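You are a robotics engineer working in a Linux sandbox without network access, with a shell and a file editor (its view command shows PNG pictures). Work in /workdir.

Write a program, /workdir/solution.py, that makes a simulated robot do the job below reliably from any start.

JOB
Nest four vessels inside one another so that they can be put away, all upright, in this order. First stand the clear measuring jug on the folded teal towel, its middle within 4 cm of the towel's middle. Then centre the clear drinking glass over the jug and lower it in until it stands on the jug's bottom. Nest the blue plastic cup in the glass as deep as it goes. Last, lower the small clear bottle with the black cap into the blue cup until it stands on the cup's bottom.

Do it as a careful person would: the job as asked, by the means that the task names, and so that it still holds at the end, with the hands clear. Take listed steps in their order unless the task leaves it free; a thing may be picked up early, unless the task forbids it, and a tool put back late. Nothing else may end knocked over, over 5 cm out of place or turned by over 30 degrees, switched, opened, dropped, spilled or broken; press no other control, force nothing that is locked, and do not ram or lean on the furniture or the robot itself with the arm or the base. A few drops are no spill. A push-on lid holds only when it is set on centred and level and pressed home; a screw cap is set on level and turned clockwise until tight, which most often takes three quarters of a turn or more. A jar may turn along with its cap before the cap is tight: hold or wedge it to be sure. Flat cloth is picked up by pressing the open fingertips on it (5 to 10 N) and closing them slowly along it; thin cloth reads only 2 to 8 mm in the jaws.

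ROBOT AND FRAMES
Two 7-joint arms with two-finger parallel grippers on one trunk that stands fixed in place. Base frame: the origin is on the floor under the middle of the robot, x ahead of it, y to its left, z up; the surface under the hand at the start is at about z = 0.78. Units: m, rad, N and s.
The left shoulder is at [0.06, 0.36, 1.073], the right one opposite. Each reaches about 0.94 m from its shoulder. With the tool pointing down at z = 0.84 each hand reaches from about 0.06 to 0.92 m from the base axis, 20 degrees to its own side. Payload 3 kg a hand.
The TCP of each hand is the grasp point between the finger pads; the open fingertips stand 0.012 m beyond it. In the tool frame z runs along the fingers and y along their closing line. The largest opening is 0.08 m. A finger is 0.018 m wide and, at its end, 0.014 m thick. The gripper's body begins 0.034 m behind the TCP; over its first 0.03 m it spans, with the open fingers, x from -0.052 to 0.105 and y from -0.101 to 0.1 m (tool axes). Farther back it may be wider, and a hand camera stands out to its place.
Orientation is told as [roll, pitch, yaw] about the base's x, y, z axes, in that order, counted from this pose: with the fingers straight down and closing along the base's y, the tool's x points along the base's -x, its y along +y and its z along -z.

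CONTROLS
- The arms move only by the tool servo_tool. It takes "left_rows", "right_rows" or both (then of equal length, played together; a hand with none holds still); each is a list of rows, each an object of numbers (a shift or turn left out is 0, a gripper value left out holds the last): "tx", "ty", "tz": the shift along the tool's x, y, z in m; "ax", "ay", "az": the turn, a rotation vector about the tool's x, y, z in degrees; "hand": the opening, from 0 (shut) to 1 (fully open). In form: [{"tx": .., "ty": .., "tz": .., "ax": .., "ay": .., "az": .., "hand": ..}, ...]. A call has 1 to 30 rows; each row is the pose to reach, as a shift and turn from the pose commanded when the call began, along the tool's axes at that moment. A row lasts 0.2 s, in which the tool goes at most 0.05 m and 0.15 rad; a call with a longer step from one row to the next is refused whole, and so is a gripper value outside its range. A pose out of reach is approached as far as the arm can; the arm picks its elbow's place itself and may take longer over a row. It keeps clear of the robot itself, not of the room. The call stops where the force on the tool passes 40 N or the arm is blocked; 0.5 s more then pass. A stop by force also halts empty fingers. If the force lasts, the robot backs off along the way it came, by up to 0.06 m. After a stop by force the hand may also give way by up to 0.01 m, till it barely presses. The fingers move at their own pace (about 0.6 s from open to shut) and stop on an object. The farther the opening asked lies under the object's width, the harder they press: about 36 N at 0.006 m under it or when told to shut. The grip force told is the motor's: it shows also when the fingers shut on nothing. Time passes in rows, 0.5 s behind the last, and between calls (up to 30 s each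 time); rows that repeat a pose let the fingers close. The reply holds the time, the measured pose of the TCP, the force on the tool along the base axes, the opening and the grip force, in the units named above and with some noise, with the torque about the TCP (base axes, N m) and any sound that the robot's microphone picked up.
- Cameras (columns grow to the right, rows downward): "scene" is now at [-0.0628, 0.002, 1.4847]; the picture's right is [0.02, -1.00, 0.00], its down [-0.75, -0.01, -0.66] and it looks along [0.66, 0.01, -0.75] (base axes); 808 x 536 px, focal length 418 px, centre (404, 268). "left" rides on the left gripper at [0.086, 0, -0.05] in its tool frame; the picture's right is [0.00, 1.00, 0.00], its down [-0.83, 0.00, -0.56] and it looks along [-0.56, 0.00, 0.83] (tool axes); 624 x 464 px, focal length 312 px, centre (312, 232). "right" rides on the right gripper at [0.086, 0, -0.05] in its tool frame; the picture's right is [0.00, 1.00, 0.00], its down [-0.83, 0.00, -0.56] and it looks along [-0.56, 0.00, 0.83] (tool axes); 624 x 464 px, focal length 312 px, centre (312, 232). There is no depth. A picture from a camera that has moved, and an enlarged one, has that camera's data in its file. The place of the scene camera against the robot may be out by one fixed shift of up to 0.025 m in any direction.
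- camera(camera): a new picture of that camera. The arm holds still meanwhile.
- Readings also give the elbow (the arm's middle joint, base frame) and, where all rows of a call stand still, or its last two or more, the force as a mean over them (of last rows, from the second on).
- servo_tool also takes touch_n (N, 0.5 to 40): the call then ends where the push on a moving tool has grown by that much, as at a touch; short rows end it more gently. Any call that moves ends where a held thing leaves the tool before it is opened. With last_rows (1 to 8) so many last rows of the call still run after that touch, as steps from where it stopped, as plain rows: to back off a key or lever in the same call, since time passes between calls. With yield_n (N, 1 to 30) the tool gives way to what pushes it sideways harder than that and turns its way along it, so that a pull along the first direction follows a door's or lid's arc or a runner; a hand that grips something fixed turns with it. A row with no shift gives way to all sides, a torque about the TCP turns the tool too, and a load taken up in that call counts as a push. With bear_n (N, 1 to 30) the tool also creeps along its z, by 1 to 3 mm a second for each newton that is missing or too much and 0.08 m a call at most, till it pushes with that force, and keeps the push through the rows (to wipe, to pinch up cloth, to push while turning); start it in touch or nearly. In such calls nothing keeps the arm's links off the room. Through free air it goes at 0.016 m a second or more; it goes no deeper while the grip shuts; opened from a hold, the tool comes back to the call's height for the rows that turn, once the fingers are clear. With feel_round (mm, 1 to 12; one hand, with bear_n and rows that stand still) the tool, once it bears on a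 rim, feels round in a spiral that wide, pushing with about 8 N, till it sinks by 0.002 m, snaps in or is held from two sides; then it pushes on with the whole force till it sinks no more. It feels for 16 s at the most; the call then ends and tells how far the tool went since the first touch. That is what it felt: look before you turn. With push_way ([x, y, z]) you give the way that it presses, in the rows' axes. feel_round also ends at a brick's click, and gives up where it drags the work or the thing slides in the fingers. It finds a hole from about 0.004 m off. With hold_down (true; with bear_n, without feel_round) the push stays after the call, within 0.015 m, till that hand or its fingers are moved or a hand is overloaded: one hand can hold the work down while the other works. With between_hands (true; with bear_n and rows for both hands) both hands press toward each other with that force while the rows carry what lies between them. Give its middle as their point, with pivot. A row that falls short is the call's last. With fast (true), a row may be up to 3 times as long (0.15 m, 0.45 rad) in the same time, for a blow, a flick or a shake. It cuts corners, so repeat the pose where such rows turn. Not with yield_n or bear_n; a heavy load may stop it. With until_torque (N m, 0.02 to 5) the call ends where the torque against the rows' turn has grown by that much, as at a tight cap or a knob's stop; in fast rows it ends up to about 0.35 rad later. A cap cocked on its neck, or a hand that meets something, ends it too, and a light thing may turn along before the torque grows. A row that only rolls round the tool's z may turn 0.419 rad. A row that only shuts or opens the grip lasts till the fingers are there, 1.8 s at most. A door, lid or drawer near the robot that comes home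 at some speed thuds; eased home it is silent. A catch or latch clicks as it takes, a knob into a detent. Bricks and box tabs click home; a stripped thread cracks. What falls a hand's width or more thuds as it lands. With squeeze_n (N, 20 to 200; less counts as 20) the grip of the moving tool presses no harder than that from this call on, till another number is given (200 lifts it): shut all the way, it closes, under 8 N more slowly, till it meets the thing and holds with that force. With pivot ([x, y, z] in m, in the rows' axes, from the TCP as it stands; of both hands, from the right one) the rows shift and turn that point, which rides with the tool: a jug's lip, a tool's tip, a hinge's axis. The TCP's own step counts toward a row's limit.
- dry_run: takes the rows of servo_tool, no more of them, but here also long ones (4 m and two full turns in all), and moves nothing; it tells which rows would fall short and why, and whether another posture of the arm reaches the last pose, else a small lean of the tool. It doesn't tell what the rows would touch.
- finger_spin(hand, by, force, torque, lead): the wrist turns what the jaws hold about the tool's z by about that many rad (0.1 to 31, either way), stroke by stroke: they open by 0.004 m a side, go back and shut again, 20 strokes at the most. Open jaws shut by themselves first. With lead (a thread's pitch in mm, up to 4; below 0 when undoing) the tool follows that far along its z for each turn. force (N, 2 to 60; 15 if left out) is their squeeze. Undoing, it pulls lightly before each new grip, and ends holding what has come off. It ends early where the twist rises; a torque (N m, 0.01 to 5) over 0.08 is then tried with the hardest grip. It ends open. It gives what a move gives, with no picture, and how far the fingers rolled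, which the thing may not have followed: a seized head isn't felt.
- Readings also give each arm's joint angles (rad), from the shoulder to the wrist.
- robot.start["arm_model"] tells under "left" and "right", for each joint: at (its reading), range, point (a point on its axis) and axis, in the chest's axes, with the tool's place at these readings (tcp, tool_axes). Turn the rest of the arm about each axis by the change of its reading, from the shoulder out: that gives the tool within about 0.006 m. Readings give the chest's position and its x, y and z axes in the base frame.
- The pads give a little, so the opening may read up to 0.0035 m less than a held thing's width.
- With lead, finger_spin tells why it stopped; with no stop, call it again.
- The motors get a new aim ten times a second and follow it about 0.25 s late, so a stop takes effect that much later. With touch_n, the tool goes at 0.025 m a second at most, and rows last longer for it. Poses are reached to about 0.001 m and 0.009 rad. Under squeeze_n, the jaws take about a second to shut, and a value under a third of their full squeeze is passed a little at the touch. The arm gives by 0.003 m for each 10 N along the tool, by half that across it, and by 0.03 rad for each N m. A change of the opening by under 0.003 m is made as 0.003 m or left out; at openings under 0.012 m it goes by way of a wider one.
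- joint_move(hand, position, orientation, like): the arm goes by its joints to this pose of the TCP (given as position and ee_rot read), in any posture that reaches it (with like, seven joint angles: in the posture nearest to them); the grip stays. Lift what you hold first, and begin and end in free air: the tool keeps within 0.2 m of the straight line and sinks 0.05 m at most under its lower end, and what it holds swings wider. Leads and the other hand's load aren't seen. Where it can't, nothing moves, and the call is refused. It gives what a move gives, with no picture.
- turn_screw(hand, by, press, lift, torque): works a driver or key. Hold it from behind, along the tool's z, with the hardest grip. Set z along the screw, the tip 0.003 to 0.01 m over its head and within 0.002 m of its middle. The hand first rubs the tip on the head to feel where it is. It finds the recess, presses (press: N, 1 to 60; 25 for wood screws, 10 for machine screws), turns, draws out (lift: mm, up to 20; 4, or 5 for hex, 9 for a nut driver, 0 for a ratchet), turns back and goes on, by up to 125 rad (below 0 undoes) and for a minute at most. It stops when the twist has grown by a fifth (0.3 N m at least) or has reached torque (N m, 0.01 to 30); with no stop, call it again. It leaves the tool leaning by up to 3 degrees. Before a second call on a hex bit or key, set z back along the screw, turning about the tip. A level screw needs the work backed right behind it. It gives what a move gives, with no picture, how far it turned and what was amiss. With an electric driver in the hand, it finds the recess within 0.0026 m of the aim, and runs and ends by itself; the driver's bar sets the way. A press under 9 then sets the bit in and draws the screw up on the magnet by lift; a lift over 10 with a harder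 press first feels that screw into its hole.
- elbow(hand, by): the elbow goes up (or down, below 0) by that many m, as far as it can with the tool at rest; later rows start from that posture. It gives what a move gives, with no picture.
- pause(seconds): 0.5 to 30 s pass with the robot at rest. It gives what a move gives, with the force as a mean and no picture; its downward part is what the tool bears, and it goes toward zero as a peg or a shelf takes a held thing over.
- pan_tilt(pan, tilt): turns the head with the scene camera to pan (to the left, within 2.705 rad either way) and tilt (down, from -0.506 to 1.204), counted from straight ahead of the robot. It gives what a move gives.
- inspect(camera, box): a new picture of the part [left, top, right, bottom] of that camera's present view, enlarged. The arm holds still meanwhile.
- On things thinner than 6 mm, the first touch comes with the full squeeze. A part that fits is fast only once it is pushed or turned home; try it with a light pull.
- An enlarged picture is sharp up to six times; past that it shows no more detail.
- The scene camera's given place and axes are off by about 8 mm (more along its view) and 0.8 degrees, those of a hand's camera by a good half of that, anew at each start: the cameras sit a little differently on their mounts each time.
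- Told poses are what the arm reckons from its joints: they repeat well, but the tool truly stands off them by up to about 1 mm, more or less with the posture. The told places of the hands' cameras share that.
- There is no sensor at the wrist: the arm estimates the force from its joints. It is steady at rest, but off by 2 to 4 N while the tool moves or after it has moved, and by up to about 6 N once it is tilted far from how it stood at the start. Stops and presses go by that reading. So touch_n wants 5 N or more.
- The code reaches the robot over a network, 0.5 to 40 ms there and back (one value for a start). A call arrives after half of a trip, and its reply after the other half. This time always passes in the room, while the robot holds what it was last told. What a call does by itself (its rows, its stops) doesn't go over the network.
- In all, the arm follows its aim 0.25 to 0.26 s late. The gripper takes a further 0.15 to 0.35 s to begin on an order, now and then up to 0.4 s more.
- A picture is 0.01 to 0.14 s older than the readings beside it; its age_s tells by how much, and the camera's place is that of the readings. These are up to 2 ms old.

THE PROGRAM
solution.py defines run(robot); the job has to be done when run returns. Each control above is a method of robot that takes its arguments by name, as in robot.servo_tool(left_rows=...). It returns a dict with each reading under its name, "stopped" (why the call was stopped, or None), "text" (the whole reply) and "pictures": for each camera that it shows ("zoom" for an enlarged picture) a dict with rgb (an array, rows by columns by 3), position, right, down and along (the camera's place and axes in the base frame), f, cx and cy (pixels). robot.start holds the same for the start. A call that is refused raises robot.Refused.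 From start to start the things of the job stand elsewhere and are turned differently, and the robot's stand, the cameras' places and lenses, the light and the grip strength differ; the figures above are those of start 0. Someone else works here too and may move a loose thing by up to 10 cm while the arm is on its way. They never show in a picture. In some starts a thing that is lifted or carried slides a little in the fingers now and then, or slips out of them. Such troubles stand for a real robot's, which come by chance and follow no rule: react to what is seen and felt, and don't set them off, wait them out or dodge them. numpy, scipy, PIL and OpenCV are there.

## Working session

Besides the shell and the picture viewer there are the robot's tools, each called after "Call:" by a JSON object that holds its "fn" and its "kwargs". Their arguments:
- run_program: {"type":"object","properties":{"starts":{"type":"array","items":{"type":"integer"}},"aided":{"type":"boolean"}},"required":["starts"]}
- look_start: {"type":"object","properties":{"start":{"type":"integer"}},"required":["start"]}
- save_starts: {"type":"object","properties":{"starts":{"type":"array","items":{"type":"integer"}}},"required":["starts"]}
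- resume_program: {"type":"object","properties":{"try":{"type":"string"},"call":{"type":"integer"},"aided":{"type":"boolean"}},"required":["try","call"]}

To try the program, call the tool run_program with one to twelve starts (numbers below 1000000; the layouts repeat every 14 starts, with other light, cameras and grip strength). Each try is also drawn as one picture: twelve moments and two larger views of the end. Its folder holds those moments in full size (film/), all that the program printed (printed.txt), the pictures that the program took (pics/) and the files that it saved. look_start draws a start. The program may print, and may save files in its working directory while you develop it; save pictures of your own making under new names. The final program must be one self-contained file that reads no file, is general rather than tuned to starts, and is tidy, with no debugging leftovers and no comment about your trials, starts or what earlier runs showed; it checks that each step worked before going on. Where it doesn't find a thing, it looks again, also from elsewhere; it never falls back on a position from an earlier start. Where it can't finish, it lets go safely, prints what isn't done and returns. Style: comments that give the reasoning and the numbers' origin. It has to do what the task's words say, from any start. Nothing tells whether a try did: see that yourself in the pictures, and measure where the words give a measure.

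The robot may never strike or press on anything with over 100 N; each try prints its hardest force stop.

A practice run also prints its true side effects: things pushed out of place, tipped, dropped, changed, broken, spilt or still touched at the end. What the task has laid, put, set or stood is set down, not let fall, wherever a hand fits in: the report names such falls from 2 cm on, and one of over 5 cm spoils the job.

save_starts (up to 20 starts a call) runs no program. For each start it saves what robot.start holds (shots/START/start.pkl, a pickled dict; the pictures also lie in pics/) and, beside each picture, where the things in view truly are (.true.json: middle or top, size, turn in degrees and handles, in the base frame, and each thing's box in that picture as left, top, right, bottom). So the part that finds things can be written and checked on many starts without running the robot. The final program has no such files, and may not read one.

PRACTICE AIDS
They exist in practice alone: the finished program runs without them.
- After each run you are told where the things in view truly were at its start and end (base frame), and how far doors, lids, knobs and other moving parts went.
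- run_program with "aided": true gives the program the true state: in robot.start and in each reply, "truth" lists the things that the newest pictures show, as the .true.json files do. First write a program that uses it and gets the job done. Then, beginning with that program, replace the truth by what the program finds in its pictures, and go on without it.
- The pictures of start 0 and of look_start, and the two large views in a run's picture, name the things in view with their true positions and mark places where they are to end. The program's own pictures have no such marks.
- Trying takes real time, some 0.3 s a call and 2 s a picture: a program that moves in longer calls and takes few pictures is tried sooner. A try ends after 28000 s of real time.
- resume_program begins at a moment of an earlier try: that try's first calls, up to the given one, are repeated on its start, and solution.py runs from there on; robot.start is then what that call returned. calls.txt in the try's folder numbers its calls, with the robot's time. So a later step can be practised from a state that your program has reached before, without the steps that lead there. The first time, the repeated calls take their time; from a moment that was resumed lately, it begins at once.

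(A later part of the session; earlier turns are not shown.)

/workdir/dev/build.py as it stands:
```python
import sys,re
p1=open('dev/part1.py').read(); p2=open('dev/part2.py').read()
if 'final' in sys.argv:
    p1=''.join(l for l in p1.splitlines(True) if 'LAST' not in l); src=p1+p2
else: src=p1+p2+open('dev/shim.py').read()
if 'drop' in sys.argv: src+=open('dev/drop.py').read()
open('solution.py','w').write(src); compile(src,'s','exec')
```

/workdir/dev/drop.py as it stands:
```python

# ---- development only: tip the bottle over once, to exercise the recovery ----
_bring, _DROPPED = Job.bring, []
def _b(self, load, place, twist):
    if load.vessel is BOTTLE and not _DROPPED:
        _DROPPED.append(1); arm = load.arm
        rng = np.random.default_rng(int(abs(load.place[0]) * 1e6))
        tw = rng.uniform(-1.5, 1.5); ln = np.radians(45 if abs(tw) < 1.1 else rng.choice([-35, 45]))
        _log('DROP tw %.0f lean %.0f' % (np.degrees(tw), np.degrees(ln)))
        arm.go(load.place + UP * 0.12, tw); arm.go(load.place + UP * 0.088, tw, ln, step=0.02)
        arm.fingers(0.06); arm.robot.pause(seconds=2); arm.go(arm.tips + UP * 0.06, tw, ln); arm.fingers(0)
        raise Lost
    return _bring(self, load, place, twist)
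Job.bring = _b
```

View /tmp/m1.png

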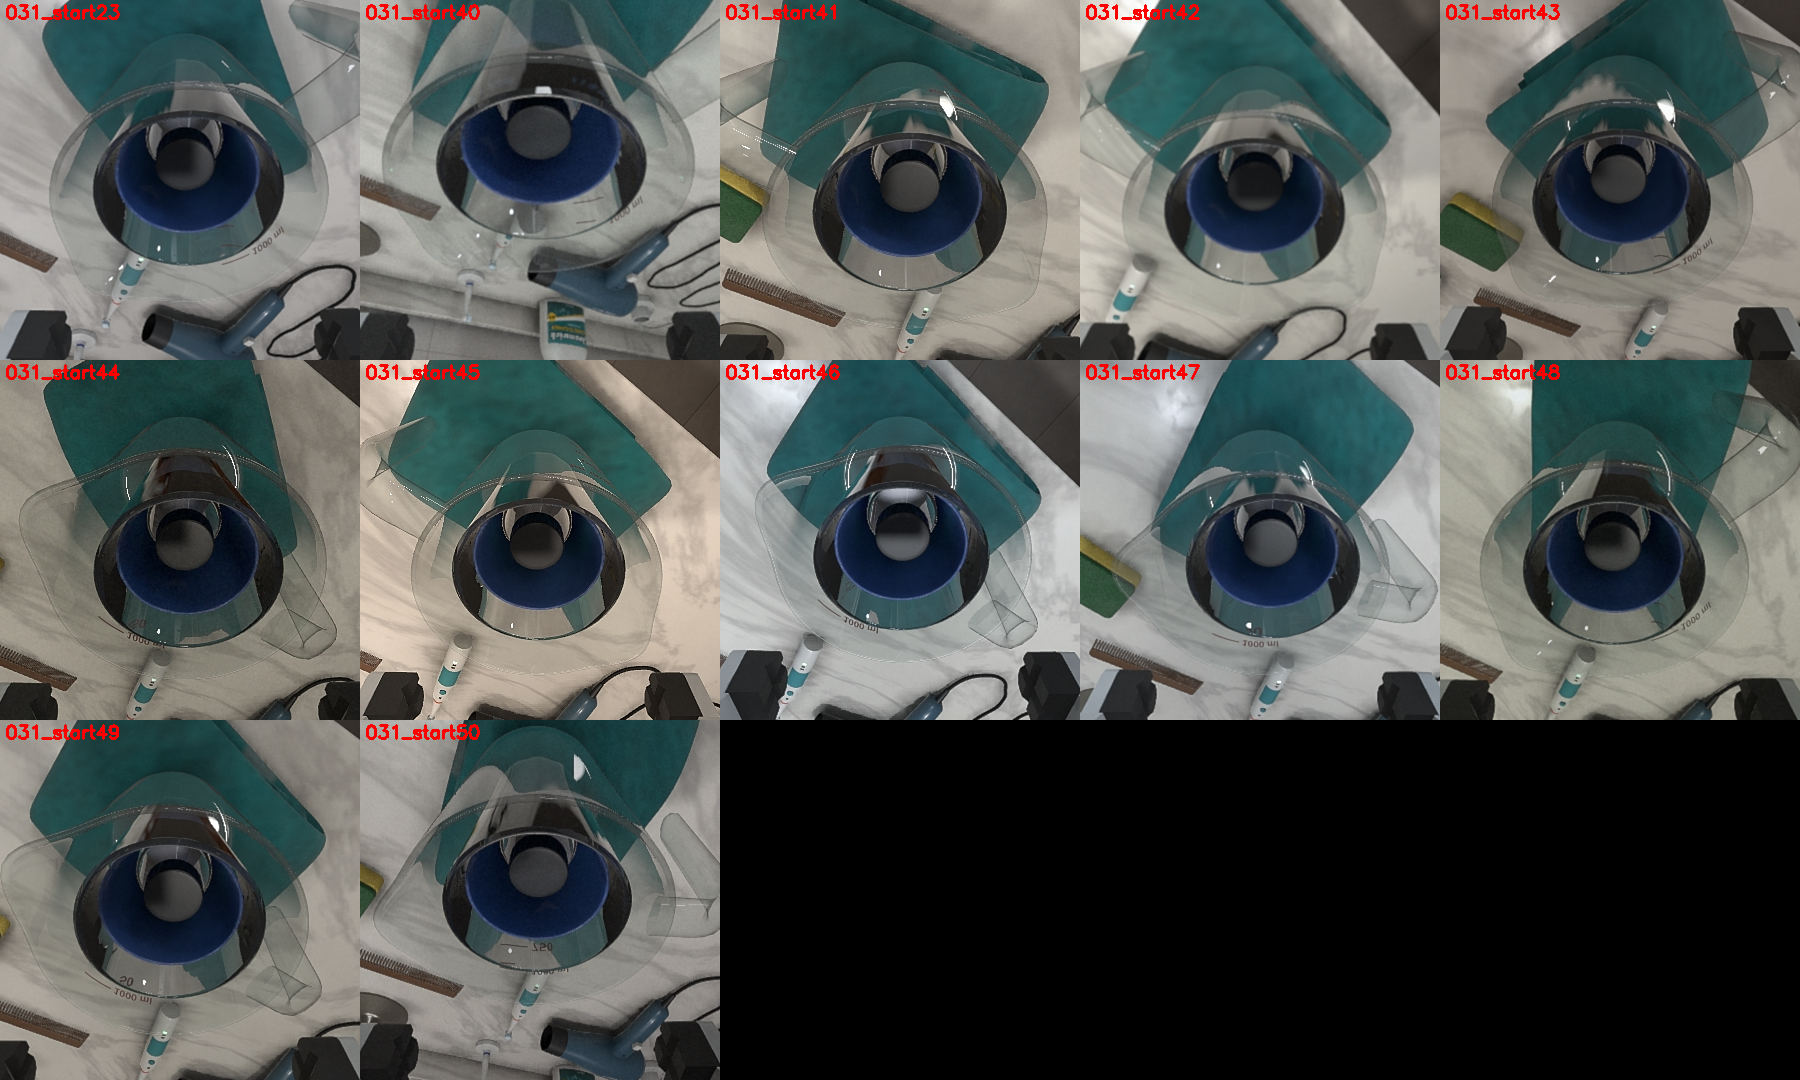

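```bash
cd /workdir && python3 dev/build.py final && wc solution.py && grep -nE "LAST|_log|open\(|truth|pickle|json|imwrite|\.save\(" solution.py; python3 -m py_compile solution.py && echo compiled; awk 'length>100' solution.py | wc -l; sed -n 1,330p solution.py
```

```text
  942  5975 45892 solution.py
compiled
0
"""Nest a measuring jug, a glass, a cup and a bottle on a folded towel.

The jug and the glass are wider than the jaws, and the cup has to vanish inside the
glass, so these three are held from within by spreading the fingers. That also centres
them on the hand. The bottle is pinched by its cap.

Everything is found with the hand cameras, by matching each vessel's known outline to
the edges in the pictures. Every vessel is looked at again just before it is taken, is
lowered by touch, and is measured where it stands before the next one is fetched. One
that slips out is looked for and fetched again; a bottle that has fallen over is stood up.
"""
from copy import copy
from dataclasses import dataclass, replace

import cv2
import numpy as np
from scipy.optimize import least_squares
from scipy.spatial.transform import Rotation

UP = np.array([0.0, 0.0, 1.0])
COUNTER = 0.78                          # height of the work surface
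TOWEL_SIZE = (0.238, 0.176, 0.055)      # length, width and thickness as it lies folded


@dataclass(frozen=True)
class Vessel:
    """A vessel's measures (m), how it looks and how it is held."""
    name: str
    height: float
    floor: float        # thickness of its bottom
    cone: tuple         # the part that is matched: length from the top, top and low radius
    flanks: float       # weight of flanks and foot against the rim
    colour: str         # of its top as seen from above; "" for clear things
    match: float        # least score: midway between a true outline and marble or clutter
    depth: float        # how far the fingertips go below its top
    free: float         # opening at which the fingers pass without touching it
    grip: float         # opening asked for: about 9 mm past the wall for a full grip
    held: tuple         # openings that read while it is in the hand
    gap: float          # it counts as set down this near to the floor under it


# The jug is held by the fingers' wide roots, 4 mm short of the gripper's body. Glass and
# cup are held shallow enough for those roots to stay clear of the glass's rim. With the
# bottle, the roots meet that rim about 12 mm before it stands: no hand fits in any deeper.
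JUG = Vessel("jug", 0.145, 0.004, (0.145, 0.0595, 0.0497), 1.5, "", 0.39,
             0.042, 0.02, 0.08, (0.053, 0.077), 0.004)
GLASS = Vessel("glass", 0.130, 0.011, (0.130, 0.043, 0.0316), 1.0, "", 0.46,
               0.016, 0.015, 0.056, (0.044, 0.0545), 0.004)
CUP = Vessel("cup", 0.100, 0.004, (0.100, 0.0357, 0.0285), 0.0, "blue", 0.55,
             0.009, 0.015, 0.042, (0.030, 0.0405), 0.006)
BOTTLE = Vessel("bottle", 0.081, 0.0, (0.0135, 0.0161, 0.0165), 1.0, "black", 0.62,
                0.008, 0.05, 0.0, (0.026, 0.037), 0.016)
ORDER = (JUG, GLASS, CUP, BOTTLE)

# A fallen bottle is matched by its cap and by its body, which begins 29 mm below the top.
# Seen from the side, their flanks are the sharpest edges.
BODY_RADIUS = 0.024
FALLEN_PARTS = (
    (0.0, replace(BOTTLE, colour="", flanks=2.0)),
    (0.029, replace(BOTTLE, colour="", flanks=5.0, cone=(0.052, BODY_RADIUS, BODY_RADIUS))))
FALLEN_MATCH = 0.48     # midway between its true outline and other dark things

# The jug's handle is two bars of oval section. Their ends, as (out from the axis, up from
# the rim), and the oval's half width and half thickness. The spout lies opposite.
HANDLE_BARS = (((0.063, -0.011), (0.088, -0.011)), ((0.0954, -0.035), (0.093, -0.100)))
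HANDLE_OVAL = (0.0112, 0.006)
HANDLE_OUT, SPOUT_OUT = 0.101, 0.072


class Unfinished(Exception):
    """The job cannot be carried on."""


# ---------------------------------------------------------------------------- geometry

def turn(vector):
    return Rotation.from_rotvec(vector).as_matrix()


def toward(angle):
    """Level unit vectors at these angles from the base's x."""
    return np.stack([np.cos(angle), np.sin(angle), np.zeros_like(angle)], -1)


def bearing(start, end):
    return np.arctan2(end[1] - start[1], end[0] - start[0])


def wrapped(angle):
    return (angle + np.pi) % (2 * np.pi) - np.pi


def degrees_between(a, b):
    return np.degrees(abs(wrapped(a - b)))


def apart(a, b):
    """Distance as seen from above."""
    return np.linalg.norm((a - b)[:2])


def at_height(point, z):
    return np.array([point[0], point[1], z])


def span(reach, step):
    count = round(reach / step)
    return np.arange(-count, count + 1) * step


def grid(*axes):
    return np.stack(np.meshgrid(*axes, indexing="ij"), -1).reshape(-1, len(axes))


# ------------------------------------------------------------------------------ vision

# The hand camera's told mount in the tool frame: place, and right / down / along as columns.
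MOUNT_PLACE = np.array([0.0863, 0.0, -0.050])
MOUNT_AXES = Rotation.from_matrix(
    [[0, -0.8269, -0.5623], [1, 0, 0], [0, -0.5623, 0.8269]]).as_matrix()

# The four straight edges that the camera sees of a black finger pad: from, to, and the way
# out of the pad. Tool axes, with y counted from the pad's gripping face.
PAD_EDGES = np.array([
    [(0.0092, 0.003, 0.0094), (0.0092, 0.008, 0.0094), (0, 0, 1)],
    [(0.0092, 0.0094, 0.007), (0.0093, 0.0094, -0.004), (0, 1, 0)],
    [(0.0065, 0.008, -0.0062), (-0.0055, 0.0079, -0.0063), (0, 1, 0)],
    [(-0.0072, 0.002, -0.0063), (-0.0072, 0.007, -0.0063), (-1, 0, 0)]])
FULLY_OPEN = 0.08


def sample(image, pixels):
    """Interpolated values at an array of (column, row); 0 outside the image."""
    flat = pixels.reshape(-1, 2).astype(np.float32)
    block = np.resize(flat, (len(flat) // 1024 + 1, 1024, 2))      # remap wants short sides
    values = cv2.remap(image, block, None, cv2.INTER_LINEAR).reshape(-1, *image.shape[2:])
    return values[:len(flat)].reshape(*pixels.shape[:-1], *image.shape[2:])


def camera_error(pictures):
    """How a hand camera truly sits: shift and turn in its own axes, or None if unsure.

    The mount may be a centimetre off, and the fingers fit the cup with under 2 mm to spare.
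    Fitting the camera to its own open finger pads ties the pictures to the fingertips.
    """
    lens = pictures[0]
    greys = [cv2.GaussianBlur(p["rgb"].astype(np.float32).mean(2), (0, 0), 0.8) for p in pictures]
    edges = np.linspace(PAD_EDGES[:, 0], PAD_EDGES[:, 1], 10, axis=1) + [0, FULLY_OPEN / 2, 0]
    points = np.concatenate([edges, edges * [1, -1, 1]])
    outward = np.concatenate([PAD_EDGES[:, 2:], PAD_EDGES[:, 2:] * [1, -1, 1]])

    def pixels(shift, rotation=(0, 0, 0), of=points):
        seen = ((of - MOUNT_PLACE) @ MOUNT_AXES - shift) @ turn(rotation)
        return seen[..., :2] / seen[..., 2:] * lens["f"] + [lens["cx"] - 0.5, lens["cy"] - 0.5]

    told = pixels(0)
    along = told[:, -1:] - told[:, :1]
    normal = along[..., ::-1] * [-1, 1] / np.linalg.norm(along, axis=-1, keepdims=True)
    side = np.sum((pixels(0, of=points + 0.001 * outward) - told) * normal, -1, keepdims=True)
    normal = normal * np.sign(side)

    # First the shift at which the pads are darkest against what lies 2.5 px outside them.
    shifts = grid(span(0.009, 0.00075), span(0.012, 0.00075), span(0.021, 0.0015))
    tried, step = pixels(shifts[:, None, None], of=points[:, ::3]), 2.5 * normal[:, ::3]
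    contrast = np.mean([
        np.clip(np.log((sample(grey, tried + step) + 10) / (sample(grey, tried - step) + 10)),
                -0.5, 0.5).mean((1, 2)) for grey in greys], 0)
    error = np.r_[shifts[contrast.argmax()], 0, 0, 0]

    # Then snap to the steepest rise across each edge and fit shift and turn to those points.
    for reach in (4, 2):
        steps, now = span(reach, 0.1), pixels(error[:3], error[3:])
        lines = now[:, :, None] + normal[:, :, None] * steps[:, None]
        step = 0.7 * normal[:, :, None]
        rise = np.array([sample(grey, lines + step) - sample(grey, lines - step) for grey in greys])
        found, clear = now + normal * steps[rise.argmax(-1)][..., None], rise.max(-1) > 6

        def misses(trial):
            return np.sum((pixels(trial[:3], trial[3:]) - found) * normal, -1)[clear]

        # The turn is known to be about 0.006 rad at most, which steadies the fit.
        error = least_squares(lambda trial: np.r_[misses(trial), trial[3:] / 0.006], error,
                              loss="soft_l1", f_scale=0.3, x_scale=1e-3).x
    good = contrast.max() > 0.3 and clear.mean() > 0.6 and np.median(abs(misses(error))) < 0.6
    return error if good else None


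class View:
    """A picture with its camera's corrected pose, its edge directions and colour masks."""

    def __init__(self, picture, error):
        axes = np.transpose([picture["right"], picture["down"], picture["along"]])
        told = Rotation.from_matrix(axes).as_matrix()
        self.place = picture["position"] + told @ error[:3]
        self.axes = told @ turn(error[3:])
        self.focal = picture["f"]
        self.centre = np.array([picture["cx"], picture["cy"]]) - 0.5
        rgb = cv2.GaussianBlur(picture["rgb"].astype(np.float32), (0, 0), 1.0)

        # Clear plastic shows only a few grey levels, so an edge counts by its direction
        # (as cos and sin of twice its angle), in full once it is well above the grain.
        light = np.log(rgb + 25)
        gx, gy = cv2.Sobel(light, -1, 1, 0), cv2.Sobel(light, -1, 0, 1)
        xx, xy, yy = (gx * gx).mean(2), (gx * gy).mean(2), (gy * gy).mean(2)
        scale = xx + yy + 4 * np.median(xx + yy) + 1e-5
        self.edges = np.dstack([(xx - yy) / scale, 2 * xy / scale, np.ones_like(xx)])

        # The bright half of a picture is mostly white marble: it gives the colour cast.
        grey = rgb.mean(2)
        white = np.median(rgb[grey >= np.median(grey)], axis=0)
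        r, g, b = np.moveaxis((rgb + 3) / (white + 3), 2, 0)
        masks = {"teal": (g + b > 2.24 * r) & (b > 0.9 * g) & (b < 1.14 * g),
                 "blue": (b > 1.5 * r) & (b > 1.3 * g),
                 "black": (g < 0.65) & (b < 1.4 * r)}
        self.masks = {name: mask.astype(np.float32) for name, mask in masks.items()}

    def turned(self, rotation):
        """The same picture in a world that is turned about its origin."""
        other = copy(self)
        other.place, other.axes = rotation @ self.place, rotation @ self.axes
        return other

    def pixels(self, points):
        seen = (points - self.place) @ self.axes
        return seen[..., :2] / np.maximum(seen[..., 2:], 0.005) * self.focal + self.centre

    def support(self, points, tangents):
        """For points of a curve: is there an edge along it (-1 to 1), and are they in view."""
        at = self.pixels(points)
        du, dv = np.moveaxis(self.pixels(points + 0.001 * tangents) - at, -1, 0)
        cos, sin, in_view = np.moveaxis(sample(self.edges, at), -1, 0)
        return (cos * (dv * dv - du * du) - sin * 2 * du * dv) / (du * du + dv * dv + 1e-9), in_view


def outline(view, vessel, tops, count):
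    """Points and tangents of the outline for each of these top middles.

    It is the rim, the near arc of the foot and the two flanks along which the view grazes.
    """
    length, rim, foot = vessel.cone
    away = view.place - tops
    radius_at_camera = rim + (rim - foot) / length * away[:, 2:]
    distance = np.linalg.norm(away[:, :2], axis=1, keepdims=True)
    graze = np.arccos(np.clip(radius_at_camera / (distance + 1e-9), -1, 1))
    few = count // 4
    ring, flank = np.arange(count) * 2 * np.pi / count, np.linspace(0.1, 0.9, few)
    angles = np.concatenate([ring + 0 * graze, graze * np.linspace(-1, 1, few),
                             graze + 0 * flank, -graze + 0 * flank], 1)
    out = toward(np.arctan2(away[:, 1:2], away[:, :1]) + angles)
    wall = out * (foot - rim) - UP * length
    points = tops[:, None] + out * rim + wall * np.r_[0 * ring, np.ones(few), flank, flank][:, None]
    return points, np.concatenate([np.cross(UP, out[:, :-2 * few]), wall[:, -2 * few:] / length], 1)


def scores(views, vessel, tops, count):
    """How well the vessel, upright with its top at each of these places, explains the views."""
    if len(tops) > 3000:
        halves = np.array_split(tops, 2)        # to keep the arrays small
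        return np.concatenate([scores(views, vessel, half, count) for half in halves])
    weights = np.r_[np.ones(count), np.full(count // 4 * 3, vessel.flanks)]
    inside = tops[:, None] + 0.7 * vessel.cone[1] * toward(np.arange(8) * np.pi / 4)
    total = seen = coloured = 0.0
    for view in views:
        support, in_view = view.support(*outline(view, vessel, tops, count))
        total, seen = total + support @ weights, seen + in_view @ weights
        if vessel.colour:
            share = sample(view.masks[vessel.colour], view.pixels(inside)).mean(1)
            coloured = np.maximum(coloured, share)
    # A sliver at a picture's border must not score as well as a whole outline.
    score = total / np.maximum(seen, 0.6 * min(len(views), 3) * weights.sum())
    return score * (np.minimum(coloured / 0.4, 1) if vessel.colour else 1)


def peak(places, values):
    """Middle of the best values: a rim has two close edges, which flatten the maximum."""
    weights = np.maximum(values - 0.75 * values.max(), 0) ** 2 + 1e-12
    return weights @ places / weights.sum()


def locate(views, vessel, around, reach, rise=0.0, hidden=0.0):
    """The middle of the vessel's top, or None if the views don't show it.

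    It is sought within `reach` (one value, or x and y) and `rise` of `around`.
    `hidden` is the share of its outline that the hand or its load may cover.
    """
    # Steps of 3 px at the vessel's distance cannot jump over an edge.
    step = 3 * min(np.linalg.norm(v.place - around) / v.focal for v in views)
    reach_x, reach_y = np.broadcast_to(reach, 2)
    tops = around + grid(span(reach_x, step), span(reach_y, step), span(rise, 2 * step))
    best = tops[scores(views, vessel, tops, 24).argmax()]
    # Height is hardest to tell along the line of sight, so the fine search runs along it.
    sight = (views[0].place - best) / (views[0].place - best)[2]
    fine = grid(span(1.7 * step, step / 4), span(1.7 * step, step / 4),
                span(5 * step if rise else 0, step / 2))
    tops = best + fine * [1, 1, 0] + fine[:, 2:] * sight
    values = scores(views, vessel, tops, 96)
    return peak(tops, values) if values.max() > vessel.match * (1 - hidden) else None


def locate_fallen(views, around, reach):
    """For the bottle lying on the counter: its cap's middle and the way that points, or None."""
    step = 3 * min(np.linalg.norm(v.place - around) / v.focal for v in views)
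    reach_x, reach_y = np.broadcast_to(reach, 2)
    caps = grid(span(reach_x, step), span(reach_y, step), [0])
    caps += at_height(around, COUNTER + BODY_RADIUS)
    # Only black spots of about the cap's size are worth trying in every direction.
    rings = caps[:, None, None] + np.array([0.005, 0.028])[:, None, None] * toward(np.arange(6.0))
    black = sum(sample(view.masks["black"], view.pixels(rings)) for view in views).mean(2)
    caps = caps[np.argsort(black[:, 1] - black[:, 0])[:600]]

    def best(caps, angles, count):
        values = np.zeros((len(angles), len(caps)))
        for row, angle in zip(values, angles):
            # In a world turned by a quarter, it stands and is scored like any other vessel.
            stand = turn(np.cross(toward(angle), UP) * np.pi / 2)
            upright = [view.turned(stand) for view in views]
            tops = caps @ stand.T + UP * BOTTLE.cone[0] / 2
            row += np.mean([scores(upright, part, tops - UP * down, count)
                            for down, part in FALLEN_PARTS], 0)
        i, k = np.unravel_index(values.argmax(), values.shape)
        return caps[k], angles[i], values.max()

    cap, angle, _ = best(caps, np.radians(np.arange(0, 360, 6)), 24)
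    fine = span(1.5 * step, step / 3)
    cap, angle, value = best(cap + grid(fine, fine, [0]), angle + np.radians(span(6, 1)), 64)
    return (cap, angle) if value > FALLEN_MATCH else None


def handle_direction(views, top):
    """The angle at which the jug's handle stands out."""
```

```bash
cd /workdir && sed -n 330,640p solution.py
```

```text
    """The angle at which the jug's handle stands out."""
    angles = np.radians(np.arange(0.0, 360.0))
    out = toward(angles)[:, None]
    across, score = np.cross(UP, out), 0
    wide, thick = HANDLE_OVAL
    for ends in HANDLE_BARS:
        line = np.linspace(*ends, 10)
        points = top + out * line[:, :1] + UP * line[:, 1:]
        along = (points[:, -1:] - points[:, :1]) / np.linalg.norm(line[-1] - line[0])
        flat = np.cross(along, across)
        for view in views:
            # The bar's outline is where its oval reaches farthest across the line of sight.
            normal = np.cross(along, points - view.place)
            a, b = wide * np.sum(normal * across, -1), thick * np.sum(normal * flat, -1)
            way = np.arctan2(b, a)[..., None]
            edge = wide * np.cos(way) * across + thick * np.sin(way) * flat
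            for side in (1, -1):
                score = score + view.support(points + side * edge, along)[0].sum(1)
    return angles[score.argmax()]


def locate_towel(views, around, reach):
    """The middle of the towel's top, or None: where a rectangle of its size covers most teal."""
    cell = 0.003
    length, width, thickness = TOWEL_SIZE
    xs, ys = (span(r + 0.15, cell) for r in np.broadcast_to(reach, 2))
    # On the level of half its thickness, its near and far sides stand out equally.
    places = at_height(around, COUNTER + thickness / 2) + grid(xs, ys, [0]).reshape(len(xs), -1, 3)
    votes = [sample(2 * view.masks["teal"] - 1, view.pixels(places)) for view in views]
    teal = np.sum(votes, 0) / np.maximum(np.sum(np.abs(votes), 0), 1)
    teal = cv2.GaussianBlur(teal, (0, 0), 0.008 / cell)
    x, y = np.meshgrid(span(0.15, cell), span(0.15, cell), indexing="ij")
    cover = -1
    for angle in np.radians(np.arange(0, 180, 4)):
        box = ((abs(x * np.cos(angle) + y * np.sin(angle)) < length / 2)
               & (abs(y * np.cos(angle) - x * np.sin(angle)) < width / 2)).astype(np.float32)
        mean = cv2.filter2D(teal, -1, box / box.sum(), borderType=cv2.BORDER_CONSTANT)
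        cover = np.maximum(cover, mean)
    if cover.max() < 0.45:      # 1 is all teal, -1 none; a load may hide a part of it
        return None
    return at_height(places[cover > cover.max() - 0.01].mean(0), COUNTER + thickness)


# ------------------------------------------------------------------------------ motion

TIP = 0.012                         # the fingertips stand this far beyond the TCP
DOWN = np.diag([-1.0, 1.0, -1.0])   # the tool's axes at orientation [0, 0, 0]
TOUCH = 7.0                         # N: just above the 2 to 4 N error of a moving arm
# An empty hand travels with its tips 5 cm above the jug's rim on the towel.
TRAVEL = COUNTER + TOWEL_SIZE[2] + JUG.height + 0.05
# Turns of the hand about the vertical, away from facing outwards, the smallest first.
TWISTS = np.radians(sorted(range(-60, 61, 5), key=abs))


def pointing(heading, lean):
    """Tool axes: fingers down, leaning towards `heading` about their closing line."""
    return Rotation.from_euler("xyz", [0, -lean, heading]).as_matrix() @ DOWN


class Arm:
    """One arm with its gripper and camera."""

    def __init__(self, robot, side):
        self.robot, self.side = robot, side
        self.sign = 1 if side == "left" else -1
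        self.shoulder = np.array([0.06, 0.36 * self.sign, 1.073])
        self.camera = None
        self.read(robot.start)

    def read(self, reply):
        self.position = np.array(reply[self.side + "_position"])
        self.axes = Rotation.from_euler("xyz", reply[self.side + "_ee_rot"]).as_matrix() @ DOWN
        self.tips = self.position + TIP * self.axes[:, 2]
        self.opening = reply[self.side + "_width"]

    def heading(self, point, twist=0.0):
        return bearing(self.shoulder, point) + twist

    def reaches(self, position, axes):
        """Whether the wrist stays in reach. By the arm model it lies 0.207 m behind the TCP
        and 0.088 m off the tool's axis, and the stretched arm ends just beyond 0.712 m."""
        wrist = position - 0.207 * axes[:, 2] - self.shoulder
        along = wrist @ axes[:, 2]
        return np.hypot(along, np.linalg.norm(wrist - along * axes[:, 2]) - 0.088) < 0.712

    def pose(self, point, twist=0.0, lean=0.0, above=0.0):
        """TCP position, axes and lean that put the fingertips `above` over `point`.

        Where that is out of reach, hand and load lean further outwards about `point`.
        """
        heading = self.heading(point, twist)
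        for more in np.radians(np.arange(0, 35, 0.5)):
            axes = pointing(heading, lean + more)
            position = point - above * pointing(heading, more)[:, 2] - TIP * axes[:, 2]
            if self.reaches(position, axes):
                break
        return position, axes, lean + more

    def go(self, point, twist=0.0, lean=0.0, above=0.0, step=0.04, touch=None):
        """Move straight to that pose, `step` a row. Returns why it stopped, or None."""
        position, axes, _ = self.pose(point, twist, lean, above)
        shift = self.axes.T @ (position - self.position)
        rotation = Rotation.from_matrix(self.axes.T @ axes).as_rotvec()
        needed = max(np.linalg.norm(shift) / step, np.linalg.norm(rotation) / 0.14)
        count = int(np.clip(np.ceil(needed), 1, 30))
        whole = dict(zip(("tx", "ty", "tz", "ax", "ay", "az"), np.r_[shift, np.degrees(rotation)]))
        rows = [{key: float(value * (k + 1) / count) for key, value in whole.items()}
                for k in range(count)]
        return self.servo(rows, **({"touch_n": touch} if touch else {}))

    def servo(self, rows, **options):
        reply = self.robot.servo_tool(**{self.side + "_rows": rows}, **options)
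        self.read(reply)
        return reply["stopped"]

    def fingers(self, opening):
        self.servo([{"hand": opening / FULLY_OPEN}])

    def rise(self):
        """Go straight up to the travelling height, keeping the hand's twist and lean."""
        twist = np.arctan2(-self.axes[0, 1], self.axes[1, 1]) - self.heading(self.tips)
        lean = np.arcsin(-self.axes[2, 0])
        for z, step in ((self.tips[2] + 0.03, 0.01), (TRAVEL, 0.03)):
            if self.tips[2] < TRAVEL - 0.01:
                self.go(at_height(self.tips, min(z, TRAVEL)), twist, lean, step=step)

    def travel(self, point):
        """Take the empty hand there over everything, and open it to clear the camera's view."""
        self.rise()
        if self.go(at_height(point, max(point[2], TRAVEL))):
            raise Unfinished(f"the {self.side} arm was stopped on its way")
        if self.opening < FULLY_OPEN - 0.002:
            self.fingers(FULLY_OPEN)
        if self.opening < FULLY_OPEN - 0.01:
            raise Unfinished(f"something hangs on the {self.side} fingers")

    def park(self):
        self.travel(np.array([0.55, 0.42 * self.sign, 1.18]))

    def picture(self):
        return self.robot.camera(camera=self.side)["pictures"][self.side]

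    def look(self, point=None):
        if point is not None:
            self.travel(point)
        return View(self.picture(), self.camera)


class Lost(Exception):
    """The vessel has slipped out of the fingers."""


class Hindered(Exception):
    """The vessel is still held, but cannot be set down where it should be."""


class Load:
    """A vessel in a hand. Its places are those of the middle of its bottom."""

    def __init__(self, arm, vessel, place, twist, lean):
        self.arm, self.vessel, self.place, self.twist, self.lean = arm, vessel, place, twist, lean
        self.hang = arm.tips[2] - place[2]      # how far that lies below the fingertips

    def is_held(self):
        """Without the vessel the fingers run on to the opening asked for."""
        return self.vessel.held[0] < self.arm.opening < self.vessel.held[1]

    def over(self, floor):
        return self.arm.tips[2] - self.hang - floor[2]

    def go(self, place, step, touch=None):
        stopped = self.arm.go(place, self.twist, self.lean, self.hang, step, touch)
        if not self.is_held():
            raise Lost
        self.place = place
        return stopped

    def swing(self, place, twist):
        """Straight there through free air."""
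        self.twist = twist
        stopped = self.go(place, 0.03)
        # A vessel that only slid in the fingers also ends the call; it can go on.
        if stopped and "left the tool" in stopped:
            stopped = self.go(place, 0.02)
        if stopped:
            self.place = self.arm.tips - UP * self.hang
            raise Hindered(f"the {self.vessel.name} met something on its way")

    def carry(self, place, twist):
        """Straight up to the height of `place`, then across."""
        if place[2] != self.place[2]:
            self.swing(at_height(self.place, place[2]), self.twist)
        if apart(place, self.place) or twist != self.twist:
            self.swing(place, twist)

    def lower(self, floor):
        """Lower it by touch until it stands on `floor`.

        If it touches too early, a finger is most likely on a rim: the fit is tightest
        along the closing line, so it tries again a little to either side.
        """
        # Leaning fingers are off the middle at the rim above their tips, and meet it sooner.
        gap = self.vessel.gap + 0.025 * np.sin(self.lean)
        for attempt, nudge in enumerate((0, 0.0015, -0.0015, 0.003, -0.003, 0)):
            aim = floor + nudge * self.arm.axes[:, 1]
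            if attempt:
                self.go(aim + UP * (self.over(floor) + 0.004), 0.004)
            # The last 3.4 cm, where fingers meet rims, go in short rows for a gentle touch.
            touched = self.over(floor) > 0.04 and self.go(aim + UP * 0.034, 0.01, TOUCH)
            if not touched and not self.go(aim - UP * 0.012, 0.003, TOUCH):
                raise Hindered(f"nothing was felt under the {self.vessel.name}")
            if self.over(floor) < gap:
                return
        # If it has slid in the fingers, it hangs lower by up to the grip's depth.
        if self.over(floor) > gap + min(self.vessel.depth, 0.02):
            raise Hindered(f"the {self.vessel.name} did not go down far enough")

    def release(self):
        """Let go of a vessel that stands, and take the hand straight up."""
        # Fingers that leave a hard grip in one stroke can carry the vessel along, so they
        # first ease off by a little more than the 3.5 mm that the pads give.
        self.arm.fingers(self.arm.opening + np.copysign(0.004, self.vessel.free - self.arm.opening))
        self.arm.fingers(self.vessel.free)
        self.arm.rise()

    def release_in_cup(self):
        """Let go of the bottle where the fingers' roots are wedged in the glass's rim.

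        They open 1.3 mm further for each mm that the hand goes back up, as far as the cup's
        wall. That the cap has sunk away from their ridged pads shows in their closing past it.
        """
        for lift in (0.0025, 0.0015, 0.0015, 0.002):
            self.arm.servo([{"tz": -lift}])
            self.arm.fingers(CUP.grip)
            self.arm.fingers(0.02)
            if not self.is_held():
                return self.arm.rise()
        raise Hindered("the bottle stays in the fingers")


# --------------------------------------------------------------------------------- job

MOVED = 0.13        # search reach: someone may move a thing by 10 cm, and sightings err by 2 or 3


def clears_jug(heading, handle, margin=0):
    """Whether a hand over the jug has neither handle nor spout under its camera, which hangs
    on the side towards the robot and dips below the rim when the hand leans."""
    return 20 + margin <= degrees_between(heading, handle) <= 140 - margin


class Job:
    """What is known about the things, and the steps that nest them."""

    # Fingertip x and z of the rows of places from which the counter is searched.
    LOOKOUTS = ((0.62, 1.16), (0.52, 1.22), (0.70, 1.12))

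    def __init__(self, robot):
        self.arms = [Arm(robot, "left"), Arm(robot, "right")]
        self.tops = {}          # middle of each vessel's top, as last seen
        self.towel = None       # middle of the towel's top
        self.handle = 0.0       # direction of the jug's handle
        self.nester = None      # the arm on the side of the glass, which watches the nest
        self.standing = 0       # how many vessels, in order, were seen to stand as asked
        self.load = None        # what a hand holds
        self.fallen = None      # cap and direction of the bottle, while it lies on its side
        self.missed = None      # where a load last arrived without seeing its place

    def arm_at(self, point):
        """The arm that works at this point."""
        if self.in_nest(point):
            return self.use(self.nester)
        return self.use(min(self.arms, key=lambda arm: apart(arm.shoulder, point)))

    def use(self, arm):
        """This arm, with the other one out of its way."""
        for other in self.arms:
            if other is not arm and other.tips[1] * other.sign < 0.4:
                other.park()
        return arm

    def in_nest(self, top):
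        return self.standing > 0 and apart(top, self.tops[JUG]) < JUG.cone[1]

    def survey(self, vessels):
        """Search the whole counter for these vessels and the towel."""
        # From its front edge to the things that line the wall, and from end to end.
        middle, reach = np.array([0.75, 0.0, COUNTER]), (0.25, 0.7)
        missing, self.fallen = list(vessels), None
        for x, z in self.LOOKOUTS:
            views = []
            for arm in self.arms:
                pictures = []
                for y in (0.2, 0.35, 0.5):
                    arm.travel(np.array([x, y * arm.sign, z]))
                    pictures.append(arm.picture())
                if arm.camera is None:
                    arm.camera = camera_error(pictures)
                if arm.camera is not None:
                    views += [View(picture, arm.camera) for picture in pictures]
            if any(arm.camera is None for arm in self.arms):
                continue
            for vessel in list(missing):
                top = locate(views, vessel, middle + UP * vessel.height, reach)
                if top is not None:
                    self.tops[vessel] = top
                    missing.remove(vessel)
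            if missing == [BOTTLE] and BOTTLE in self.tops:
                self.fallen = locate_fallen(views, middle, reach)
                missing = [] if self.fallen else missing
            if self.towel is None:
```

```bash
cd /workdir && sed -n 640,942p solution.py
```

```text
            if self.towel is None:
                self.towel = locate_towel(views, middle, reach)
            if not missing and self.towel is not None:
                return
        raise Unfinished(f"the {missing[0].name} was not found upright" if missing
                         else "the towel was not found")

    def floor_for(self, vessel):
        """Where the middle of the vessel's bottom belongs."""
        if vessel is not JUG:
            outer = ORDER[ORDER.index(vessel) - 1]
            return self.tops[outer] + UP * (outer.floor - outer.height)
        # A far towel makes the hand lean. Of the 4 cm allowed, 1.7 go towards the nesting
        # arm, 0.7 to the doubt whether the handle counts for the jug's middle, and the
        # rest is left for the towel's uneven outline.
        inwards = np.clip(apart(self.towel, self.nester.shoulder) - 0.77, 0, 0.017)
        return (self.towel - inwards * toward(self.nester.heading(self.towel))
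                - (HANDLE_OUT - SPOUT_OUT) / 4 * toward(self.handle))

    def twists_for(self, arm, vessel, top):
        """The hand's twist for taking the vessel and for setting it down."""
        if vessel is JUG:
            # No finger may spread into the spout, and the jug is turned for the nesting hand.
            take = next(t for t in TWISTS if clears_jug(arm.heading(top, t), self.handle)
                        and abs(degrees_between(arm.heading(top, t), self.handle) - 90) >= 20)
            carried = self.handle - arm.heading(top, take) + arm.heading(self.towel)
            return take, next(t for t in TWISTS
                              if clears_jug(self.nester.heading(self.towel), carried + t, 5))
        put = next(t for t in TWISTS if clears_jug(arm.heading(self.tops[JUG], t), self.handle))
        if self.in_nest(top):
            return put, put
        return max(TWISTS, key=lambda t: self.room(arm, top, t)), put

    def room(self, arm, point, twist):
        """From the gripper's body (as given, 3 cm more for leaning) to the jug and its handle.

        More than 1.5 cm is not needed, and counts as no better.
        """
        jug = self.tops[JUG]
        parts = np.array([jug, jug + (HANDLE_OUT - HANDLE_OVAL[0]) * toward(self.handle)])
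        xy = ((parts - point) @ pointing(arm.heading(point, twist), 0))[:, :2]
        outside = xy - np.clip(xy, [-0.052, -0.101], [0.135, 0.101])
        return min(0.015, *(np.linalg.norm(outside, axis=1) - [SPOUT_OUT, HANDLE_OVAL[0]]))

    def grip(self, arm, vessel, place, twist, lean):
        """Shut or spread the fingers on the vessel. Returns whether they hold it."""
        arm.fingers(vessel.grip)
        self.load = Load(arm, vessel, place, twist, lean)
        if not self.load.is_held():
            self.load = None
            arm.fingers(vessel.free)
        return self.load is not None

    def take_fallen(self, arm, cap, angle, twist, lean):
        """Pinch the lying bottle's cap, closing across it. Returns whether it is held."""
        along = pointing(arm.heading(cap, twist), lean)[:, 2]
        arm.travel(cap)
        arm.go(cap + UP * 0.15, twist)
        arm.go(cap - 0.06 * along, twist, lean)
        near = locate_fallen([arm.look()], cap, 0.025)
        if near is None or apart(near[0], cap) > 0.02 or degrees_between(near[1], angle) > 15:
            return False
        cap, twist = near[0], twist + wrapped(near[1] - angle)
        along = pointing(arm.heading(cap, twist), lean)[:, 2]
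        arm.go(cap - 0.04 * along, twist, lean)
        # This puts the pads on the cap's axis, and 2 mm further from the bottle's shoulder.
        tips = cap + 0.009 * along + 0.002 * toward(near[1])
        arm.fingers(0.06)
        arm.go(tips, twist, lean, step=0.01, touch=TOUCH + 2)
        return (np.linalg.norm(arm.tips - tips) < 0.004
                and self.grip(arm, BOTTLE, at_height(tips, COUNTER), twist, lean))

    def right_bottle(self, cap, angle):
        """Stand the fallen bottle up again where it stood, since that place is clear.

        A quarter turn of the hand rights it, from leaning 40 degrees back to 50 forwards:
        at both ends the gripper's body stays 1.7 cm above the counter. The wrist allows
        these leans only across the arm's heading, so the bottle is first laid that way.
        """
        home, arm = at_height(self.tops[BOTTLE], COUNTER), self.arm_at(cap)
        across = arm.sign * np.pi / 2       # its cap, and so the leaning hand, away from the nest
        twist = wrapped(angle - arm.heading(cap))
        if apart(cap, home) > 0.03 or degrees_between(twist, across) > 15:
            # Either way round will do, as far as the wrist turns and the jug leaves room.
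            ways = [(t, end) for t, end in ((twist, across), (wrapped(twist + np.pi), -across))
                    if abs(t) < np.radians(120) and self.room(arm, cap, t) > 0.005]
            if not ways:
                raise Unfinished("the bottle lies too close to the jug to be picked up")
            twist, end = min(ways, key=lambda way: abs(way[0]))
            if not self.take_fallen(arm, cap, angle, twist, 0.0):
                return
            self.load.carry(home + UP * 0.07, 0.0)
            self.load.swing(self.load.place, end)
            self.set_down(home)
            cap, twist = at_height(home, cap[2]), across
        if self.take_fallen(arm, cap, arm.heading(cap, twist), twist, np.radians(-40)):
            self.load.carry(self.load.place + UP * 0.09, self.load.twist)
            # Upright, it hangs by its height less the 12 mm that the tips reach below its top.
            self.load.lean, self.load.hang = np.radians(50), BOTTLE.height - 0.012
            self.load.swing(home + UP * 0.04, -across * 2 / 3)
            self.set_down(home)

    def take(self, vessel):
        """Grip the vessel. Returns the hand's twist for setting it down.

        It may be moved meanwhile, so it is seen from above, from close by and with the
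        fingers at it, and the approach begins anew whenever two sightings disagree.
        """
        missed = None
        for _ in range(10):
            known = self.tops[vessel]
            arm = self.arm_at(known)
            above = arm.look(known + UP * 0.11)
            top = locate([above], vessel, known, MOVED)
            if top is None:
                self.survey([vessel])
                if self.fallen:
                    self.right_bottle(*self.fallen)
                continue
            self.tops[vessel] = top
            if apart(top, known) > 0.02:
                continue
            if vessel is BOTTLE and self.in_nest(top):
                raise Unfinished("the bottle is askew in the nest, where no finger gets round it")
            if vessel is JUG:
                # From straight above, a handle that points at the robot is out of the picture.
                aside = arm.look(top + UP * 0.16 - 0.1 * toward(arm.heading(top, 0.8)))
                self.handle = handle_direction([above, aside], top)
            twist, end_twist = self.twists_for(arm, vessel, top)
            # One lean serves both ends, so that the vessel is upright at both.
            end = self.floor_for(vessel) + UP * (vessel.height - vessel.depth + 0.02)
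            lean = max(arm.pose(top + UP * (0.01 - vessel.depth), twist)[2],
                       arm.pose(end, end_twist)[2])

            arm.go(top + UP * 0.045, twist, lean)
            top = locate([arm.look()], vessel, top, 0.02)
            if top is None or apart(top, self.tops[vessel]) > 0.006:
                continue
            self.tops[vessel] = top
            arm.fingers(vessel.free)
            arm.go(top + UP * 0.012, twist, lean, step=0.02)
            arm.go(top - UP * vessel.depth, twist, lean, step=0.01, touch=TOUCH + 2)
            if arm.tips[2] > top[2] - vessel.depth + 0.004:
                continue
            # If it is missed here and then found in the same place, the hand only hid it.
            if missed is None or apart(missed, top) > 0.004:
                still = locate([arm.look()], vessel, top, 0.02, hidden=0.3)
                if still is None or apart(still, top) > 0.008:
                    missed = top
                    continue
            if self.grip(arm, vessel, top - UP * vessel.height, twist, lean):
                return end_twist
        raise Unfinished(f"the {vessel.name} could not be gripped")

    def set_down(self, floor):
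        self.load.lower(floor)
        self.let_go()

    def let_go(self):
        if self.load.vessel is BOTTLE and self.in_nest(self.load.place):
            self.load.release_in_cup()
        else:
            self.load.release()
        self.load = None

    def move(self, vessel):
        """Fetch the vessel and set it where it belongs, or else back where it stood."""
        twist = self.take(vessel)
        origin, first_twist, arm = self.load.place, self.load.twist, self.load.arm
        if vessel is JUG:
            self.handle += arm.heading(self.towel, twist) - arm.heading(origin, first_twist)
        floor = self.floor_for(vessel)
        # High enough to clear the towel or the jug's rim even after sliding in the fingers.
        height = self.towel[2] + (0.035 if vessel is JUG else JUG.height + 0.022)
        try:
            self.bring(self.load, at_height(floor, height), twist)
            self.set_down(floor)
            self.tops[vessel] = floor + UP * vessel.height
        except Hindered as why:
            print(f"Putting it back: {why}.")
            self.load.carry(at_height(origin, height), first_twist)
            self.set_down(origin)

    def bring(self, load, place, twist):
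        """Carry the load over the towel or the nest, and see that this is still in its place."""
        arm = load.arm
        heading = arm.heading(place)
        # Where load and lean hide the view, it is free from a jug's width aside and a bit back.
        aside = 0.12 * toward(heading + arm.sign * np.pi / 2) - 0.04 * toward(heading)
        for offset in (0, aside):
            load.carry(place + offset, twist)
            if load.vessel is JUG:
                now = locate_towel([arm.look()], self.towel, MOVED)
                seen = now is not None and apart(now, self.towel) < 0.02
            else:
                now = locate([arm.look()], JUG, self.tops[JUG], 0.015, hidden=0.1)
                seen = now is not None and apart(now, self.tops[JUG]) < 0.005
            if seen:
                break
        # If it was missed before and the empty hand has found it there since, it is only hidden.
        if not seen and (self.missed is None or apart(self.missed, place) > 0.01):
            self.missed = place
            if load.vessel is JUG:
                self.towel = None
            raise Hindered(f"the place for the {load.vessel.name} is not seen where it was")
        self.missed = None
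        load.carry(place, twist)

    def review(self, vessel):
        """Measure the nest up to this vessel, and count how many stand as asked."""
        # As long as the jug is empty, it can be fetched again and set right.
        empty = not self.in_nest(self.tops[GLASS])
        if self.towel is None:
            self.survey([])
        arm, self.standing = self.use(self.nester), 0
        jug = self.floor_for(JUG) + UP * JUG.height if vessel is JUG else self.tops[JUG]
        # A faint outline at the expected place is believed only when a wide search has found
        # no better one. That limit is still well above what the bare towel scores.
        for reach, side, hidden in ((0.02, 0.8, 0.0), (MOVED, -0.8, 0.0), (0.02, 0.0, 0.2)):
            views = [arm.look(jug + UP * 0.045)]
            views.append(arm.look(jug + UP * 0.1 - 0.03 * toward(arm.heading(jug, side))))
            found = locate(views, JUG, jug, reach, hidden=hidden)
            if found is not None and apart(found, jug) < 0.03:
                break
            if found is not None:
                jug = found
        else:
            if empty:
                return
            raise Unfinished("the jug is no longer seen on the towel")
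        self.tops[JUG], self.handle = found, handle_direction(views, found)
        if empty:
            towel = locate_towel(views, self.towel, MOVED)
            if towel is not None and apart(towel, self.towel) > 0.02:
                self.towel = towel
            if self.jug_off_middle() > 0.032:       # 4 cm less the doubt about the towel's middle
                return
        self.standing = 1
        for inner in ORDER[1:ORDER.index(vessel) + 1]:
            seat = self.floor_for(inner) + UP * inner.height
            top = locate(views, inner, seat, 0.025, rise=0.02)
            if top is None:
                return
            # Too high by less than this, a vessel cannot be told from one that stands.
            if top[2] > seat[2] + 0.007:
                self.tops[inner] = top
                return
            # With its height known, the nearer view alone gives the place most exactly.
            near = locate(views[:1], inner, at_height(top, seat[2]), 0.006, hidden=0.3)
            self.tops[inner] = at_height(top, seat[2]) if near is None else near
            # The glass has 14 mm of play in the jug; near the wall it is not centred.
            if inner is vessel and apart(self.tops[inner], seat) > 0.01:
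                return
            self.standing += 1

    def jug_off_middle(self):
        """From the towel's middle to the jug's axis or to its middle with the handle."""
        axis = self.tops[JUG]
        with_handle = axis + (HANDLE_OUT - SPOUT_OUT) / 2 * toward(self.handle)
        return max(apart(axis, self.towel), apart(with_handle, self.towel))

    def work(self):
        self.survey(ORDER)
        self.nester = self.arm_at(self.tops[GLASS])
        for _ in range(3 * len(ORDER)):         # three attempts a vessel
            vessel = ORDER[self.standing]
            try:
                self.move(vessel)
            except Lost:
                print(f"The {vessel.name} slipped out of the fingers.")
                self.load = None
            self.review(vessel)
            if self.standing == len(ORDER):
                return
        raise Unfinished("too many attempts")

    def clear_hands(self):
        """Set down what is still held, straight below, and take both hands away."""
        if self.load:
            self.load.arm.go(at_height(self.load.place, COUNTER - 0.005), self.load.twist,
                             self.load.lean, self.load.hang, 0.005, TOUCH)
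            self.let_go()
        for arm in self.arms:
            arm.park()


def run(robot):
    job = Job(robot)
    try:
        job.work()
    except (Unfinished, Hindered, robot.Refused) as why:
        print(f"Stopped: {why}.")
    try:
        job.clear_hands()
    except (Unfinished, Hindered, robot.Refused) as why:
        print(f"The hands are not clear: {why}.")
    left = [vessel.name for vessel in ORDER[job.standing:]]
    if left:
        print("Not done: " + ", ".join(left) + " not in place.")
    elif job.jug_off_middle() > 0.04:
        print("Not done: the vessels are nested, but the jug is off the towel's middle.")
    else:
        print("Done: bottle in cup in glass in jug, on the towel.")
```

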